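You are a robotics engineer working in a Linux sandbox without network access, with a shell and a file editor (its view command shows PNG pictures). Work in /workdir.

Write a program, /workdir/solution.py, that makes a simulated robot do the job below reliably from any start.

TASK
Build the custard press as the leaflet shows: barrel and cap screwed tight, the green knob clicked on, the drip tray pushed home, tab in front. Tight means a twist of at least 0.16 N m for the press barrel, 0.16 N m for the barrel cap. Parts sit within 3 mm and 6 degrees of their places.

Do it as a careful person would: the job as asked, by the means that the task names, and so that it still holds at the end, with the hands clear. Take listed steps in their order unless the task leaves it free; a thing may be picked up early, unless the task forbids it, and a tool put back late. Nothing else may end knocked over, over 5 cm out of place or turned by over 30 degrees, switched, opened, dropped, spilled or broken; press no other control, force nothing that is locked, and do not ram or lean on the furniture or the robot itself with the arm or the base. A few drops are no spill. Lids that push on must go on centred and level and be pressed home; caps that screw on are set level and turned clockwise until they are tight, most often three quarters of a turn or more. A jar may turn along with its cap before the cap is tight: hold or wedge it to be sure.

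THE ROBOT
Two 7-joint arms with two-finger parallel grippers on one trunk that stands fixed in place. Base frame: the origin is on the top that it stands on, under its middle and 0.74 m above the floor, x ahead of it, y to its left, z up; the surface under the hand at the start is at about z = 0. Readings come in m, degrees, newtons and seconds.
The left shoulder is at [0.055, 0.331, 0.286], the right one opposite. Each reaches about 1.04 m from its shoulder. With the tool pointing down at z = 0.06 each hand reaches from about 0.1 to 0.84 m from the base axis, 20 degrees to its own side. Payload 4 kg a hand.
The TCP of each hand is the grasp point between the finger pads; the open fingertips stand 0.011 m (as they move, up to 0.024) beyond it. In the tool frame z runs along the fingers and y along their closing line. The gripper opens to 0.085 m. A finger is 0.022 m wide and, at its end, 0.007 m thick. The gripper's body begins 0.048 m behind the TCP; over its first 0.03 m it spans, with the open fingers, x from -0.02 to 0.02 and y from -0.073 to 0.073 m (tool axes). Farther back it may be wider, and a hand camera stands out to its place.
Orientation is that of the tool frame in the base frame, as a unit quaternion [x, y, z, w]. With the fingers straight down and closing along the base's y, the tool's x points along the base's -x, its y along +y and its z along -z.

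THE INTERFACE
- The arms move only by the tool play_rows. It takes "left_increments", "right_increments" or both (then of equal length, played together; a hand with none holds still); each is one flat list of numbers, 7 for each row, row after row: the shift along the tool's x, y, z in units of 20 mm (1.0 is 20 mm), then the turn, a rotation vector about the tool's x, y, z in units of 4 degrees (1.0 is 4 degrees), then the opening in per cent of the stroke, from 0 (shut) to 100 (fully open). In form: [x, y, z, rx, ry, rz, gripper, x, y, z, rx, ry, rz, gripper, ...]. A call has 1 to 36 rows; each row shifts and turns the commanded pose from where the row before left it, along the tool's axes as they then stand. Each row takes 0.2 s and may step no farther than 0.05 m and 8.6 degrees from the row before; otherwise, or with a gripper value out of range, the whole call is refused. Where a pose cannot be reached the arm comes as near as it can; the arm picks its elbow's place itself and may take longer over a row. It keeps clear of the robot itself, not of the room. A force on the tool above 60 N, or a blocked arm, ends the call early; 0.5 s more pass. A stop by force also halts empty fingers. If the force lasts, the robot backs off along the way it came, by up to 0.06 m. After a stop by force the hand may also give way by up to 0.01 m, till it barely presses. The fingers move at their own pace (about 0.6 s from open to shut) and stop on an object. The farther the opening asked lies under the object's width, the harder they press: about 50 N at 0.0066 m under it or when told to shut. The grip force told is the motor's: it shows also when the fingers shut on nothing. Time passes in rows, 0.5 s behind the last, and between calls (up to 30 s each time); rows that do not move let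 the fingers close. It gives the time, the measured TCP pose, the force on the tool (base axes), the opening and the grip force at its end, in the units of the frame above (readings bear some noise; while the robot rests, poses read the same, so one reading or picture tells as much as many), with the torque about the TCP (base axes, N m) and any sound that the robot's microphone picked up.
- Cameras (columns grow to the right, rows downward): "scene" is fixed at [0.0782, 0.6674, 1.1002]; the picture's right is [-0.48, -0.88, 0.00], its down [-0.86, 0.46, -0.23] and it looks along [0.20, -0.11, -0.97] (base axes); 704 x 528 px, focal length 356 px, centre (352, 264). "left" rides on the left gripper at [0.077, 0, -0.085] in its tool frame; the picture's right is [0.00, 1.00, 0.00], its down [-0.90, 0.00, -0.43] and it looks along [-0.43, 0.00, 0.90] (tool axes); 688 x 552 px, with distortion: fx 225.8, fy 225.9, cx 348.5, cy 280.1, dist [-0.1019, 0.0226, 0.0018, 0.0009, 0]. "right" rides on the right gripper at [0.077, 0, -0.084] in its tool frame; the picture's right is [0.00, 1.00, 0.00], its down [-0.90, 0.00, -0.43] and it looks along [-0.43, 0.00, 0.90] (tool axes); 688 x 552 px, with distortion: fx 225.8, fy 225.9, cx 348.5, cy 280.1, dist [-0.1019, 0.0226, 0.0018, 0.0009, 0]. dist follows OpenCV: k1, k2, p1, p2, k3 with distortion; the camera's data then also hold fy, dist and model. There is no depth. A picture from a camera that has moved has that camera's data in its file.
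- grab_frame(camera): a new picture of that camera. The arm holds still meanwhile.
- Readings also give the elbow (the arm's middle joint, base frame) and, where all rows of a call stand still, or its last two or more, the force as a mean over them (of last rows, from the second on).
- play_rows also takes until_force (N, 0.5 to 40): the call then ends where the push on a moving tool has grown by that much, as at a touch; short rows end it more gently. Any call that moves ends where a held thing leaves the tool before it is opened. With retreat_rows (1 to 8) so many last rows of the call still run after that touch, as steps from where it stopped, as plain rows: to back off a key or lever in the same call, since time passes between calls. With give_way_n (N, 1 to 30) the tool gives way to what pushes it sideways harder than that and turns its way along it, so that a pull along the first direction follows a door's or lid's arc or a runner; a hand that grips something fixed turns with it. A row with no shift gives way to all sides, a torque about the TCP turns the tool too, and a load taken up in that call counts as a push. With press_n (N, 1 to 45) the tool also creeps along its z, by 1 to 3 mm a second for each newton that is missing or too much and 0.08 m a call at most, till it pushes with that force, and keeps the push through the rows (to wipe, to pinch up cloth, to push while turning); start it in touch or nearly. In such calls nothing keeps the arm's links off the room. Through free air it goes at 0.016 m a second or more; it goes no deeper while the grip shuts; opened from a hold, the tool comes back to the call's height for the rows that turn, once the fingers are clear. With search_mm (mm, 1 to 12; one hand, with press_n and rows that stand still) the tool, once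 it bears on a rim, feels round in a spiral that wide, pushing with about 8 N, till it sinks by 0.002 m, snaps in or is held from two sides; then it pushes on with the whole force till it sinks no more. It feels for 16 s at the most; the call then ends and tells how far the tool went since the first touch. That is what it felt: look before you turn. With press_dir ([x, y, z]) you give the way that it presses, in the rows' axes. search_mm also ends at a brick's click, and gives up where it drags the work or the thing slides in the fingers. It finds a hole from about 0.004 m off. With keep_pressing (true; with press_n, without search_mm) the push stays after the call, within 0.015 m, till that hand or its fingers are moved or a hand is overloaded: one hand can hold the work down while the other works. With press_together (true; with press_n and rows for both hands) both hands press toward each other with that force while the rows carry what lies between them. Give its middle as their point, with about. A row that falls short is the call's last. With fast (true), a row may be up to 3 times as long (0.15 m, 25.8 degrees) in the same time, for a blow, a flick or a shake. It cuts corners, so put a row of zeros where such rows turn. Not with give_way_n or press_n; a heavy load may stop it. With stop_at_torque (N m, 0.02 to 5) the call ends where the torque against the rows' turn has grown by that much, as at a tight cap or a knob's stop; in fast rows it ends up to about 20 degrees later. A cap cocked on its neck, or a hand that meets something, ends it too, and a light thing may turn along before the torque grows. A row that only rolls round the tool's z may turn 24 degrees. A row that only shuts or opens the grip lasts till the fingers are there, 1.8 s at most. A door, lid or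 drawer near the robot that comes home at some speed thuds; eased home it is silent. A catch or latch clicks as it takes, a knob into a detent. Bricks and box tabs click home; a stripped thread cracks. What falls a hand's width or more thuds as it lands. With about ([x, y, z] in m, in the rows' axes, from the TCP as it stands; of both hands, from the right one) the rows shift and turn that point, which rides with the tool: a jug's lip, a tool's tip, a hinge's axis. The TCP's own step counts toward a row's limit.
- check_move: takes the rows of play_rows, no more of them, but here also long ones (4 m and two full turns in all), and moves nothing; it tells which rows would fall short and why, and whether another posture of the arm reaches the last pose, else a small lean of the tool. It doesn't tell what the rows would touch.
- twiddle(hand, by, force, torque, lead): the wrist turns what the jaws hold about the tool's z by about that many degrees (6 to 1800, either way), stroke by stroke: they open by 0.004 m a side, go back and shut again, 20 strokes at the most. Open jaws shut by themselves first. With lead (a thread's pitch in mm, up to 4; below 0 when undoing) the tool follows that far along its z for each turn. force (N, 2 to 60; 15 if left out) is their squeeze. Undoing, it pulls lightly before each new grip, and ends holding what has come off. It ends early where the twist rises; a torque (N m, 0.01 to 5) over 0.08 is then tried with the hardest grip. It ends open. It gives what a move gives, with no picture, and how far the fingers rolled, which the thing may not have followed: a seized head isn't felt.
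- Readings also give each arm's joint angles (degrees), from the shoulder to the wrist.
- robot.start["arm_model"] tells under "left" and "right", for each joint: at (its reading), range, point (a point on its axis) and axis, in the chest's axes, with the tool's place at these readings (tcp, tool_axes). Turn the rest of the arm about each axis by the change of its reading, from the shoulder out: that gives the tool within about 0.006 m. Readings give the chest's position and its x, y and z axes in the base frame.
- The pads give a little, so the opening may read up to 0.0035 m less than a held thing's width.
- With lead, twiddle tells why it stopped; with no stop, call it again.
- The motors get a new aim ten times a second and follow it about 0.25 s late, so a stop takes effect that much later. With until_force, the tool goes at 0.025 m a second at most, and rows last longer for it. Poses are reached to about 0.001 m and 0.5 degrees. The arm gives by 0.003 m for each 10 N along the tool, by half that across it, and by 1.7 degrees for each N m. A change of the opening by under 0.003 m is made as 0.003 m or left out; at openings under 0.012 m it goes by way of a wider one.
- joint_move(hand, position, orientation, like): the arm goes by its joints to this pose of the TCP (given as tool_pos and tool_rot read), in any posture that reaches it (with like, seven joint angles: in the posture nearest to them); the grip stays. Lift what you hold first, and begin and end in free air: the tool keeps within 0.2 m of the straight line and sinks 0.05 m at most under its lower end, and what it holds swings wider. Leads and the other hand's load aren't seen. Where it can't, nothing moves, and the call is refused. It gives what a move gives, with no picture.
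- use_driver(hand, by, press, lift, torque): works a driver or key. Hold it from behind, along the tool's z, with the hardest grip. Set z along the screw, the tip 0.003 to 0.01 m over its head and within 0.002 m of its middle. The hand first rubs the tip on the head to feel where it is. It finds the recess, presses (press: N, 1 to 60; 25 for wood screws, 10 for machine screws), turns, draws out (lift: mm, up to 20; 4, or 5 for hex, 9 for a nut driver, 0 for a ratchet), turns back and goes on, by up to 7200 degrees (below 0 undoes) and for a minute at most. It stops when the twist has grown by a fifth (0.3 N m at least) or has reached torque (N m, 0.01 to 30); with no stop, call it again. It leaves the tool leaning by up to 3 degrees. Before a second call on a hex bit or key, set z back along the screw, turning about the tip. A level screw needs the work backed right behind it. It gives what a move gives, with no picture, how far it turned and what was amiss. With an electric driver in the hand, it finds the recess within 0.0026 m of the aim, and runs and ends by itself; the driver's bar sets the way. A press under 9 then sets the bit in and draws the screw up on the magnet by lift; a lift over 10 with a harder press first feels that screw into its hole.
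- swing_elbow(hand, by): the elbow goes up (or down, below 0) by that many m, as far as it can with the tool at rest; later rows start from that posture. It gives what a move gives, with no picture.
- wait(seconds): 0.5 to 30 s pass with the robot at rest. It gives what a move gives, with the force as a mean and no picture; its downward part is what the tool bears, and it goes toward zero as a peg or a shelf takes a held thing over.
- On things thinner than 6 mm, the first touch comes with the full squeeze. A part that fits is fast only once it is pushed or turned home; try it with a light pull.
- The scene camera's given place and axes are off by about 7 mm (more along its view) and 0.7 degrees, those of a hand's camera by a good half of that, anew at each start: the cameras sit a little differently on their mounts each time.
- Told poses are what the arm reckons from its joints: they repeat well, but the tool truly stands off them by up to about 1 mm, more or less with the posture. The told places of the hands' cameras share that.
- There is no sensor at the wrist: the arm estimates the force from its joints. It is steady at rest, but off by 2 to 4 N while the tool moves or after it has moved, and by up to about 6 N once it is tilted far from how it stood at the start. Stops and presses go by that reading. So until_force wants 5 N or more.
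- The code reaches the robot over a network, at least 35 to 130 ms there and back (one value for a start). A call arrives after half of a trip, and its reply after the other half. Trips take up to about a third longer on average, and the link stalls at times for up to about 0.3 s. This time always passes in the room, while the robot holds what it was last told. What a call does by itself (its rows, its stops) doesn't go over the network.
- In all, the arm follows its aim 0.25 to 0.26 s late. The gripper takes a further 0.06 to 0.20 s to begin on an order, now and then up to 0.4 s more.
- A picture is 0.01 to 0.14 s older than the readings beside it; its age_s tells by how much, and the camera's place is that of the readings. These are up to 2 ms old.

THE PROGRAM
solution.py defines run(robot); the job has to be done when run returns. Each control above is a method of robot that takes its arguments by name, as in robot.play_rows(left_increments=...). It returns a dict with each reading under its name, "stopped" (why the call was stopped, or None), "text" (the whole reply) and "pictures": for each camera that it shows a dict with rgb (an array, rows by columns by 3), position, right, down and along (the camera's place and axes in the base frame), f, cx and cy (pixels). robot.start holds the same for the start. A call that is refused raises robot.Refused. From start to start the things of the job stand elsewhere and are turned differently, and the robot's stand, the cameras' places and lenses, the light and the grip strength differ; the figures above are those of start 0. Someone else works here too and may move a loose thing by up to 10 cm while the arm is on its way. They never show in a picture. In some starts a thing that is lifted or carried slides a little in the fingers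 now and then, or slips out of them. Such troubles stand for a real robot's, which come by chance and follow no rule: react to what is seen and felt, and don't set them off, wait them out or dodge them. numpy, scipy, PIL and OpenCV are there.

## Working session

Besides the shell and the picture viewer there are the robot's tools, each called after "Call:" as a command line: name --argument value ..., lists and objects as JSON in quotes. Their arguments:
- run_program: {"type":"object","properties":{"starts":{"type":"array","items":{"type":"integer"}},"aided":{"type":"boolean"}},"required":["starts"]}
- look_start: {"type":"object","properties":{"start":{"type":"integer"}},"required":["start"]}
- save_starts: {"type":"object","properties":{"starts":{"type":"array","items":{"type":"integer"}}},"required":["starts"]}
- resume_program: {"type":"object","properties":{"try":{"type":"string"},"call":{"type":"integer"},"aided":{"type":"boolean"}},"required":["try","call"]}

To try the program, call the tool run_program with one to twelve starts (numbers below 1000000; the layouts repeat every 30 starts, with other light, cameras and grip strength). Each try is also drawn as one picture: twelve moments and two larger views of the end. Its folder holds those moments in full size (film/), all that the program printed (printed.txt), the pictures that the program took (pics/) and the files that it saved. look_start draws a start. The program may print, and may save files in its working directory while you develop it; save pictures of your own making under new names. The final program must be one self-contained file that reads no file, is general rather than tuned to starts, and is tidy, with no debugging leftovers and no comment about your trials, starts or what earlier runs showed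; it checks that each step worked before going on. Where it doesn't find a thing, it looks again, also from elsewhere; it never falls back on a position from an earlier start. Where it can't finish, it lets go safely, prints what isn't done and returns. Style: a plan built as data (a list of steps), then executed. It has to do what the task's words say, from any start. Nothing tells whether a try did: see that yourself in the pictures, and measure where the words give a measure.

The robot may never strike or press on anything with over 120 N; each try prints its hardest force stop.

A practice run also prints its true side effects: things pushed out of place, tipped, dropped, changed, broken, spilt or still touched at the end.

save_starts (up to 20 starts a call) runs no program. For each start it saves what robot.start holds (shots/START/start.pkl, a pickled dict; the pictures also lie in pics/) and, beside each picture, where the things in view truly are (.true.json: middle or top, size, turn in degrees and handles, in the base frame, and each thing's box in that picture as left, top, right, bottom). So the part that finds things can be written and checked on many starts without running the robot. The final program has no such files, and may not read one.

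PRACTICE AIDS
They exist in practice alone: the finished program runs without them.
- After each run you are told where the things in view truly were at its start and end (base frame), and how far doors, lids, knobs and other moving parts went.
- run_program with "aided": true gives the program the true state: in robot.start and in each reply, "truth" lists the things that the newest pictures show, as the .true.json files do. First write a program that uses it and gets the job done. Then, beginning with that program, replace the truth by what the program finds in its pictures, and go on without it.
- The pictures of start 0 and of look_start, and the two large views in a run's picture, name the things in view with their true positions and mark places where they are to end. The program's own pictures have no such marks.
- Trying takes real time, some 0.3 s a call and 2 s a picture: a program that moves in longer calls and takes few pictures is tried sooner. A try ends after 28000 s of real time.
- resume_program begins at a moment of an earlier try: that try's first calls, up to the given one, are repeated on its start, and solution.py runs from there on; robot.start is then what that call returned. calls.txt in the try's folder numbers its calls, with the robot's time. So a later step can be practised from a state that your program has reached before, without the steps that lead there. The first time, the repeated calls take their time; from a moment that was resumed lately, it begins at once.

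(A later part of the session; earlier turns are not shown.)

```bash
cd /workdir && sed -n 1,420p solution.py
```

```text
"""Builds the custard press with the left arm and its hand camera.

The things are found by fitting models of their edges to pictures. The job itself is PLAN, at the end of this file.
Each of its steps is checked by sight, and is tried again from whatever state a mishap has left.
"""

import contextlib
import copy
import itertools
import re
from collections import namedtuple
from functools import cached_property

import cv2
import numpy as np
from numpy.linalg import inv, norm
from scipy.spatial.transform import Rotation

# ----------------------------------------------------------------------------
# Geometry. Poses are 4 x 4 matrices; lengths are in m and angles in degrees.
# ----------------------------------------------------------------------------

MM = 0.001
X, Y, Z = np.eye(3)


def unit(v):
    v = np.asarray(v, float)
    return v / np.maximum(norm(v, axis=-1, keepdims=True), 1e-12)


def frame(position=(0, 0, 0), axes=np.eye(3)):
    pose = np.eye(4)
    pose[:3, :3], pose[:3, 3] = axes, position
    return pose


def shift(x=0.0, y=0.0, z=0.0):
    return frame((x, y, z))


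def turn(axis, degrees):
    return frame(axes=cv2.Rodrigues(unit(axis) * np.radians(degrees))[0])


def nudge(six):
    """The pose for a shift (m) and a rotation vector (degrees)."""
    return frame(six[:3], cv2.Rodrigues(np.radians(np.asarray(six[3:], float)))[0])


def carry(pose, points):
    return np.asarray(points, float) @ pose[:3, :3].T + pose[:3, 3]


def heading(v):
    return np.degrees(np.arctan2(v[1], v[0]))


def toward(degrees):
    return np.array([np.cos(np.radians(degrees)), np.sin(np.radians(degrees)), 0.0])


def swept(a, b, axis):
    """The angles by which the vectors a turn into the vectors b about these axes."""
    return np.degrees(np.arctan2((np.cross(a, b) * axis).sum(-1), (a * b).sum(-1)))


def angle(a, b):
    return np.degrees(np.arccos(np.clip(unit(a) @ unit(b), -1, 1)))


def rotation_between(a, b):
    """The rotation vector (degrees, in the axes of a) that turns pose a into pose b."""
    return Rotation.from_matrix(a[:3, :3].T @ b[:3, :3]).as_rotvec(degrees=True)


def between(a, b, share):
    pose = a @ nudge([0, 0, 0, *(rotation_between(a, b) * share)])
    pose[:3, 3] = a[:3, 3] + share * (b[:3, 3] - a[:3, 3])
    return pose


def pointing_down(position, yaw, pitch=0.0):
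    """A tool pose with its camera toward yaw; a positive pitch leans the hand that way."""
    return frame(position) @ turn(Z, yaw) @ turn(Y, pitch) @ turn(X, 180)




class Shape:
    """A solid, given in mm: an outline (r, z) turned about z, and boxes.

    Upright bores (x, y, r, floor) and cuts (a point and the outward normal) take away from the boxes.
    Its marks are the edges that a picture shows: circles (x, y, r, z), lines (two points)
    and the flanks of turned surfaces (two outline points).
    """

    GRID = 0.25 * MM

    def __init__(self, outline=(), boxes=(), bores=(), cuts=(), circles=(), lines=(), flanks=()):
        self.outline = np.reshape(outline, (-1, 2)) * MM
        self.boxes = np.reshape(boxes, (-1, 3, 2)) * MM
        self.bores = np.reshape(bores, (-1, 4)) * MM
        self.cuts = np.reshape(cuts, (-1, 2, 3)) * MM
        self.circles = np.reshape(circles, (-1, 4)) * MM
        self.lines = np.reshape(lines, (-1, 2, 3)) * MM
        self.flanks = np.reshape(flanks, (-1, 2, 2)) * MM

    @cached_property
    def section(self):
        """Signed distances to the outline, on a grid over r and z."""
        low = self.outline[:, 1].min() - 0.02
        size = ((self.outline.max(0) - [0, low] + 0.02) / self.GRID).astype(int)
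        mask = np.zeros(size[::-1], np.uint8)
        corners = (self.outline - [0, low]) / self.GRID
        cv2.fillPoly(mask, [np.round(corners).astype(np.int32)], 1)
        outer, inner = (cv2.distanceTransform(m, cv2.DIST_L2, 5) for m in (1 - mask, mask))
        return low, np.where(mask, 1 - inner, outer) * self.GRID

    @cached_property
    def skin(self):
        """Points spread over the surface."""
        points = [np.zeros((0, 3))]
        for a, b in zip(self.outline, np.roll(self.outline, -1, 0)):
            for radius, z in np.linspace(a, b, int(norm(b - a) / 0.007) + 1, False):
                turns = np.linspace(0, 2 * np.pi, 4 * int(radius / 0.005) + 4, False)
                points.append(np.c_[radius * np.cos(turns), radius * np.sin(turns), z + 0 * turns])
        for box in self.boxes:
            step = max(0.01, np.ptp(box, axis=1).max() / 12)
            points.append(list(itertools.product(*(np.linspace(lo, hi, int((hi - lo) / step) + 2) for lo, hi in box))))
        points = np.vstack(points)
        return points[np.abs(self.distance(points)) < 0.6 * MM]

    @cached_property
    def middle(self):
        return (self.skin.min(0) + self.skin.max(0)) / 2

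    @cached_property
    def radius(self):
        return norm(self.skin - self.middle, axis=1).max()

    def distance(self, points):
        """How far points lie outside the solid (below 0: inside)."""
        x, y, z = np.moveaxis(points, -1, 0)
        gap = np.full(x.shape, np.inf)
        for box in self.boxes:
            dx, dy, dz = (np.maximum(lo - c, c - hi) for c, (lo, hi) in zip((x, y, z), box))
            out = np.sqrt(np.maximum(dx, 0) ** 2 + np.maximum(dy, 0) ** 2 + np.maximum(dz, 0) ** 2)
            gap = np.minimum(gap, out + np.minimum(np.maximum(np.maximum(dx, dy), dz), 0))
        for bx, by, radius, floor in self.bores:
            gap = np.maximum(gap, np.minimum(radius - np.hypot(x - bx, y - by), z - floor))
        for point, normal in self.cuts:
            gap = np.maximum(gap, (points - point) @ unit(normal))
        if len(self.outline):
            low, table = self.section
            row, col = (z - low) / self.GRID, np.hypot(x, y) / self.GRID
            i, j = np.clip(row, 0, table.shape[0] - 1), np.minimum(col, table.shape[1] - 1)
            near = table[(i + 0.5).astype(int), (j + 0.5).astype(int)]
            gap = np.minimum(gap, near + np.hypot(row - i, col - j) * self.GRID)
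        return gap

    def hides(self, points, eye):
        """Which of the points this solid hides from the eye."""
        rays = unit(eye - points)
        along = ((self.middle - points) * rays).sum(1)
        chord = np.sqrt(np.maximum(self.radius ** 2 - norm(self.middle - points, axis=1) ** 2 + along ** 2, 0))
        run, end = np.maximum(along - chord, 0.8 * MM), np.minimum(along + chord, norm(eye - points, axis=1))
        hidden = np.zeros(len(points), bool)
        while len(live := np.flatnonzero((run < end) & ~hidden)):
            gap = self.distance(points[live, None] + rays[live, None] * (run[live, None] + [0, MM, 2 * MM])[..., None])
            hidden[live] = gap.min(1) < -0.15 * MM
            run[live] += 2 * MM + np.maximum(gap[:, 2], MM)
        return hidden

    def marks(self, eye, spacing):
        """Points on the edges as seen from the eye, and the edges' directions there."""
        points, tangents = [], []
        for x, y, radius, z in self.circles:
            a = np.linspace(0, 2 * np.pi, max(10, int(2 * np.pi * radius / spacing)), False)
            points.append(np.c_[x + radius * np.cos(a), y + radius * np.sin(a), z + 0 * a])
            tangents.append(np.c_[-np.sin(a), np.cos(a), 0 * a])
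        lines = list(self.lines)
        for (r0, z0), (r1, z1) in self.flanks:
            cosine = (r0 + (r1 - r0) * (eye[2] - z0) / (z1 - z0)) / max(norm(eye[:2]), MM)
            for side in (-1, 1) if abs(cosine) < 0.97 else ():
                out = toward(heading(eye) + side * np.degrees(np.arccos(cosine)))
                lines.append((out * r0 + Z * z0, out * r1 + Z * z1))
        for a, b in lines:
            count = max(1, int(norm(b - a) / spacing))
            points.append(a + np.outer((np.arange(count) + 0.5) / count, b - a))
            tangents.append(np.tile(unit(b - a), (count, 1)))
        return np.vstack(points), np.vstack(tangents)


def rim(x0, x1, y0, y1, heights, inset=0.0):
    """The four sides of a level rectangle at these heights, each shortened by inset at both ends."""
    return ([((x0 + inset, y, z), (x1 - inset, y, z)) for y in (y0, y1) for z in heights]
            + [((x, y0 + inset, z), (x, y1 - inset, z)) for x in (x0, x1) for z in heights])


def rings(*corners):
    return [(0, 0, r, z) for r, z in corners]


# ----------------------------------------------------------------------------
# The things of the job. Sizes in this section are in mm.
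# ----------------------------------------------------------------------------

class Part:
    """A kind of thing: its shape and colour, the tilts it can rest at and where it is held.

    A pinch is a point (x, y, z), the yaw of the hand there, the width between the pads
    and how far the fingertips should reach past the point. Paint is some points that show its colour.
    """

    def __init__(self, name, shape, colour, pinches=(), tilts=(0,), paint=()):
        self.name, self.shape, self.colour, self.pinches, self.tilts = name, shape, colour, pinches, tilts
        self.round = not len(shape.boxes)
        self.paint = np.multiply(paint, MM) if paint else np.random.default_rng(0).permutation(shape.skin)[:80]

    def resting(self, tilt):
        """The pose on the table at this tilt, with the part's middle over the origin."""
        pose = turn(Y, tilt) @ frame(-self.shape.middle * [not self.round, not self.round, 1])
        return shift(z=-carry(pose, self.shape.skin)[:, 2].min()) @ pose


def nozzle(name, colour):
    return Part(name, Shape(
        outline=[(6, 0), (8, 0), (14, 12), (14, 25), (23.5, 25), (23.5, 33), (15, 33), (15, 36), (11, 36), (11, 12)],
        circles=rings((23.5, 33), (23.5, 25), (15, 36), (11, 36), (8, 0)),
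        flanks=[((8, 0), (14, 12)), ((14, 12), (14, 25)), ((23.5, 25), (23.5, 33))]),
        colour, pinches=[(0, 0, 31, 0, 47, 6), (0, 0, 13, 0, 28, 3)], tilts=(0, 58, 180))


STEEL_NOZZLE, BLUE_NOZZLE = nozzle("steel nozzle", "grey"), nozzle("blue nozzle", "blue")

STAND = Part("stand", Shape(
    outline=[(15.5, 60), (22.9, 60), (22.9, 74), (15.5, 74)],
    boxes=[((-61.8, 74.8), (-99.7, 49.7), (0, 11.5)), ((-54, 116), (-36, 36), (58.5, 66)),
           ((-52, -42), (-30, 30), (10, 59)), ((42, 52), (-30, 30), (10, 59)),
           ((-45.5, -40.6), (-61, 30), (10, 18)), ((40.6, 45.5), (-61, 30), (10, 18)),
           ((-39, 39), (36, 41), (10, 20))],
    bores=[(0, 0, 15.5, 30), (86, 0, 14.6, 30)],
    circles=[*rings((22.9, 74), (15.5, 74)), (86, 0, 14.6, 66)],
    lines=[*rim(-61.8, 74.8, -99.7, 49.7, (0, 11.5), 4), *rim(-54, 116, -36, 36, (58.5, 66), 4)]), "cream")

TRAY = Part("drip tray", Shape(
    boxes=[((-38.3, 38.3), (-40.6, 40.6), (0, 1.8)), ((-15.4, 15.4), (-43.8, -41), (0, 35.8)),
           ((-38.3, -36.5), (-40.6, 40.6), (0, 14)), ((36.5, 38.3), (-40.6, 40.6), (0, 14)),
           ((-38.3, 38.3), (-40.6, -38.8), (0, 14)), ((-38.3, 38.3), (38.8, 40.6), (0, 14))],
    lines=[*rim(-38.3, 38.3, -40.6, 40.6, [14], 5), *rim(-37.1, 37.1, -39.4, 39.4, [1.8], 4),
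           *rim(-15.4, 15.4, -43.8, -41, [35.8]), *[((x, -40.6, 15), (x, -40.6, 35)) for x in (-15.4, 15.4)]]),
    "grey", pinches=[(0, -42.5, 30, yaw, 31 if yaw % 180 else 4, 9) for yaw in (90, 0, 270, 180)])
TAB_FACE = shift(0, -43.8 * MM, 20 * MM)

RING = Part("seal ring", Shape(
    outline=[(16, 0), (23.4, 0), (23.4, 6), (16, 6)],
    circles=rings((23.4, 6), (23.4, 0), (16, 6), (16, 0))), "red", pinches=[(0, 17, 4, 0, 11, 0)])

BARREL = Part("barrel", Shape(
    outline=[(25.5, 0), (29.8, 0), (29.8, 28), (23.4, 28), (23.4, 86), (24, 86), (24, 95), (21.2, 95), (21.2, 21),
             (25.5, 21)],
    circles=rings((29.8, 0), (25.5, 0), (29.8, 28), (24, 95), (21.2, 95)),
    flanks=[((29.8, 0), (29.8, 28)), ((23.4, 28), (23.4, 86))]),
    "grey", pinches=[(0, 0, 72, 0, 48, 12), (0, 0, 16, 0, 60, 8)], tilts=(0, 95, 180))

PISTON = Part("piston", Shape(
    outline=[(0, 0), (20.3, 0), (20.3, 13.2), (5, 13.2), (5, 124), (0, 124)],
    circles=rings((20.3, 0), (20.3, 13.2), (5, 124)), flanks=[((20.3, 0), (20.3, 13.2)), ((5, 15), (5, 124))]),
    "grey", pinches=[(0, 0, 108, 0, 10, 12), (0, 0, 55, 0, 10, 8)], tilts=(0, 98),
    paint=[*(r * toward(a) + 9 * Z for r in (11, 19) for a in range(0, 360, 30)), *(z * Z for z in (40, 80, 122))])

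CAP = Part("barrel cap", Shape(
    outline=[(25.5, 0), (29.3, 0), (29.3, 17.8), (6.1, 17.8), (6.1, 13), (25.5, 13)],
    circles=rings((29.3, 0), (25.5, 0), (29.3, 17.8), (6.1, 17.8), (6.1, 13)), flanks=[((29.3, 0), (29.3, 17.8))]),
    "black", pinches=[(0, 0, 14, 0, 59, 9), (0, 0, 5, 0, 59, 5)], tilts=(0, 90, 180))

# An overturned cap shows all the edges of an upright one. It is told by its inner rim, where the flat top would be.
CAP_MOUTH = Part("mouth of the cap", Shape(outline=CAP.shape.outline / MM, circles=rings((25.5, 17.8))), "any")

COLLAR = Part("collar", Shape(
    outline=[(5.6, 0), (11.8, 0), (11.8, 20), (5.6, 20)],
    circles=rings((11.8, 0), (11.8, 20), (5.6, 20), (5.6, 0)), flanks=[((11.8, 0), (11.8, 20))]),
    "orange", pinches=[(0, 0, 14, 0, 24, 8)], tilts=(0, 90))

KNOB = Part("knob", Shape(
    outline=[(5.2, 0), (11.6, 0), (11.6, 15), (21, 18.5), (21, 28), (16, 32), (0, 32), (0, 14), (5.2, 14)],
    circles=rings((11.6, 0), (5.2, 0), (21, 18.5), (21, 28)), flanks=[((11.6, 0), (11.6, 15)), ((21, 18.5), (21, 28))]),
    "green", pinches=[(0, 0, 25, 0, 42, 7), (0, 0, 3, 0, 23, 4)], tilts=(0, 64, 180))

HOLDER = Part("ring holder", Shape(
    outline=[(0, 30), (19.5, 30), (19.5, 43), (14, 43), (14, 46), (0, 46)],
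    boxes=[((-100, 100), (-30, 30), (0, 35.2))],
    circles=[(x, 0, 15.6, 35.2) for x in (-68, 68)], lines=rim(-100, 100, -30, 30, [35.2], 3)), "wood")

LEAFLET = Part("leaflet", Shape(
    boxes=[((-211, 211), (-94, 110), (0, 268))], cuts=[((0, -94, 0), (0, -100, 53))],
    lines=[((-205, -94, 0), (205, -94, 0)), *[((x, -94, 0), (x, -41, 100)) for x in (-211, 211)]]),
    "paper", paint=[(x, -94 + 0.53 * z, z) for x in range(-200, 201, 25) for z in (8, 32, 64)])
LEAFLET_FRONT = MM * np.array([(x, -104, 0) for x in range(-200, 201, 25)]
                              + [(x, y, 0) for x in (-221, 221) for y in (-90, -75, -60, -45)])

ARM_BASE = Shape(outline=[(0, 0), (47, 0), (47, 280), (0, 280)])
OTHER_ARM = Shape(outline=[(0, 0), (52, 0), (60, 170), (90, 220), (90, 700), (0, 700)])
POLE = Shape(outline=[(0, 0), (45, 0), (45, 800), (0, 800)])
POLE_FOOT = Shape(outline=[(0, 0), (60, 0), (60, 30), (45, 80), (0, 80)], boxes=[((-120, 72), (-28, 28), (75, 107))])
WALL = Shape(boxes=[((-900, 900), (130, 400), (0, 900))])


# ----------------------------------------------------------------------------
# Seeing. Solids are pairs of a shape and its pose.
# ----------------------------------------------------------------------------

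# Ranges of log(red / green), log(blue / green) and log(brightness), each less the table's.
COLOURS = {
    "table": ((-0.06, 0.045), (-0.08, 0.04), (-1.3, 0.5)),
    "cream": ((0.12, 0.24), (-0.2, 0.05), (-0.7, 1)),
    "paper": ((0.12, 0.2), (0.02, 0.1), (-0.3, 1)),
    "grey": ((0.035, 0.26), (-0.02, 0.22), (-1.2, 1)),
    "black": ((-0.05, 0.3), (0.0, 0.3), (-4, -0.3)),
    "wood": ((0.25, 0.5), (-0.45, -0.12), (-1.3, 0.4)),
    "red": ((0.6, 4), (-0.36, 0.15), (-2, 1)),
    "orange": ((0.45, 1.6), (-3, -0.3), (-1.5, 1)),
    "green": ((-3, -0.2), (-3, -0.15), (-2, 1)),
    "blue": ((-3, -0.05), (0.3, 3), (-2, 1)),
}
SEEN = 1
BIT = {"any": SEEN, **{name: 2 << i for i, name in enumerate(COLOURS)}}
GLARE = BIT["cream"] | BIT["paper"] | BIT["grey"]
BALL = unit([p for p in itertools.product((-1, 0, 1), repeat=3) if any(p)])

# How far a fit may shift (m) and turn (degrees) a thing, along and about three axes.
RESTING = (0.02, 0.02, 0, 0, 0, 10)
LEVEL = (0.004, 0.004, 0.004, 0, 0, 6)
GRIPPED = (0, 0.001, 0, 0, 0, 0.5)
CREEPING = (0.0002, 0.0002, 0.0002, 0, 0.2, 0.1)
SLIDING = (0.003, 0.0005, 0.003, 0.2, 4, 0.2)
MOUNT_PLAY = (0.004, 0.004, 0.006, 0.5, 0.5, 0.5)
FREELY = {"play": (0.004, 0.004, 0.004, 6, 6, 6), "reaches": (6, 4, 3, 2, 1.5, 1.5)}

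Sighting = namedtuple("Sighting", "quality pose mount")


def best(sightings):
    return max(sightings, key=lambda sighting: sighting.quality, default=Sighting(0, None, None))


def foremost(scored, count):
    """Of pairs of a score and an item, the items with the highest scores."""
    return [item for _, item in sorted(scored, key=lambda pair: -pair[0])[:count]]


def table_colour(rgb):
    """The median of the pale green pixels, or None if there are few."""
    pixels = rgb[::4, ::4].reshape(-1, 3) + 4.0
    red, blue = (np.log(pixels[:, i] / pixels[:, 1]) for i in (0, 2))
    green = (red + blue < -0.13) & (red > -0.35) & (red < -0.03) & (blue > -0.35) & (pixels[:, 1] > 70)
    return np.median(pixels[green], 0) if green.mean() > 0.04 else None


def camera_pose(picture):
    axes = Rotation.from_matrix(np.transpose([picture[key] for key in ("right", "down", "along")]))
    return frame(picture["position"], axes.as_matrix())


class View:
    """One picture of the hand camera: where things fall in it, its colours and its edges."""

    def __init__(self, picture, tool, width, table, mount):
        self.tool, self.width = tool, width
        self.focal, self.centre = np.array([picture["f"], picture["fy"]]), np.array([picture["cx"], picture["cy"]])
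        self.rgb, self.distortion, self.table = picture["rgb"], picture["dist"], table
        self.gain = 150 / table[1]
        self.correct(mount)

    def correct(self, mount):
        """Take the camera to sit at this pose in the tool's frame."""
        self.pose = self.tool @ mount
        self.labels = self.colours() * self.uncovered()

    @property
    def eye(self):
        return self.pose[:3, 3]

    def project(self, points):
        x, y, z = np.moveaxis(carry(inv(self.pose), points), -1, 0)
        x, y = (np.clip(c / np.maximum(z, 1e-4), -4, 4) for c in (x, y))
        k1, k2, p1, p2, k3 = self.distortion
        r2 = x * x + y * y
        scale = 1 + r2 * (k1 + r2 * (k2 + r2 * k3)) + 2 * (p1 * y + p2 * x)
        return np.stack([x * scale + p2 * r2, y * scale + p1 * r2], -1) * self.focal + self.centre

    def shows(self, points):
        """The colour bits at these points; 0 outside the picture and behind the hand."""
        return sample(self.labels, self.project(points))

    def colours(self):
        logs = np.log((cv2.GaussianBlur(np.float32(self.rgb), (0, 0), 0.7) + 4) / np.float32(self.table))
        features = np.dstack([logs[..., 0] - logs[..., 1], logs[..., 2] - logs[..., 1], logs.mean(2)])
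        labels, cross = np.full(features.shape[:2], SEEN, np.uint16), cv2.getStructuringElement(cv2.MORPH_CROSS, (3, 3))
        for name, ranges in COLOURS.items():
            grow = cv2.erode if name == "table" else cv2.dilate
            labels[grow(cv2.inRange(features, *np.transpose(ranges)), cross) > 0] |= BIT[name]
        labels[(self.rgb[..., 0] > 248) & (self.rgb[..., 2] > 200)] |= GLARE
        return labels

    def uncovered(self):
        mask = np.zeros(self.rgb.shape[:2], np.uint8)
        mask[4:-4, 4:-4] = 1
        for x, y, z, radius in np.vstack(hand_spheres(self.width)):
            if x < 0.03 and z > -0.09:
                self.blank(mask, carry(self.tool, [x, y, z] + BALL * (radius * (1.3 if z < -0.03 else 1) + 1.5 * MM)))
        return mask

    def blank(self, layer, points):
        """Clear the layer within the outline of these points."""
        pixels = self.project(points[carry(inv(self.pose), points)[:, 2] > 0.005])
        if len(pixels):
            cv2.fillConvexPoly(layer, cv2.convexHull(np.round(pixels).astype(np.int32)), 0)
```

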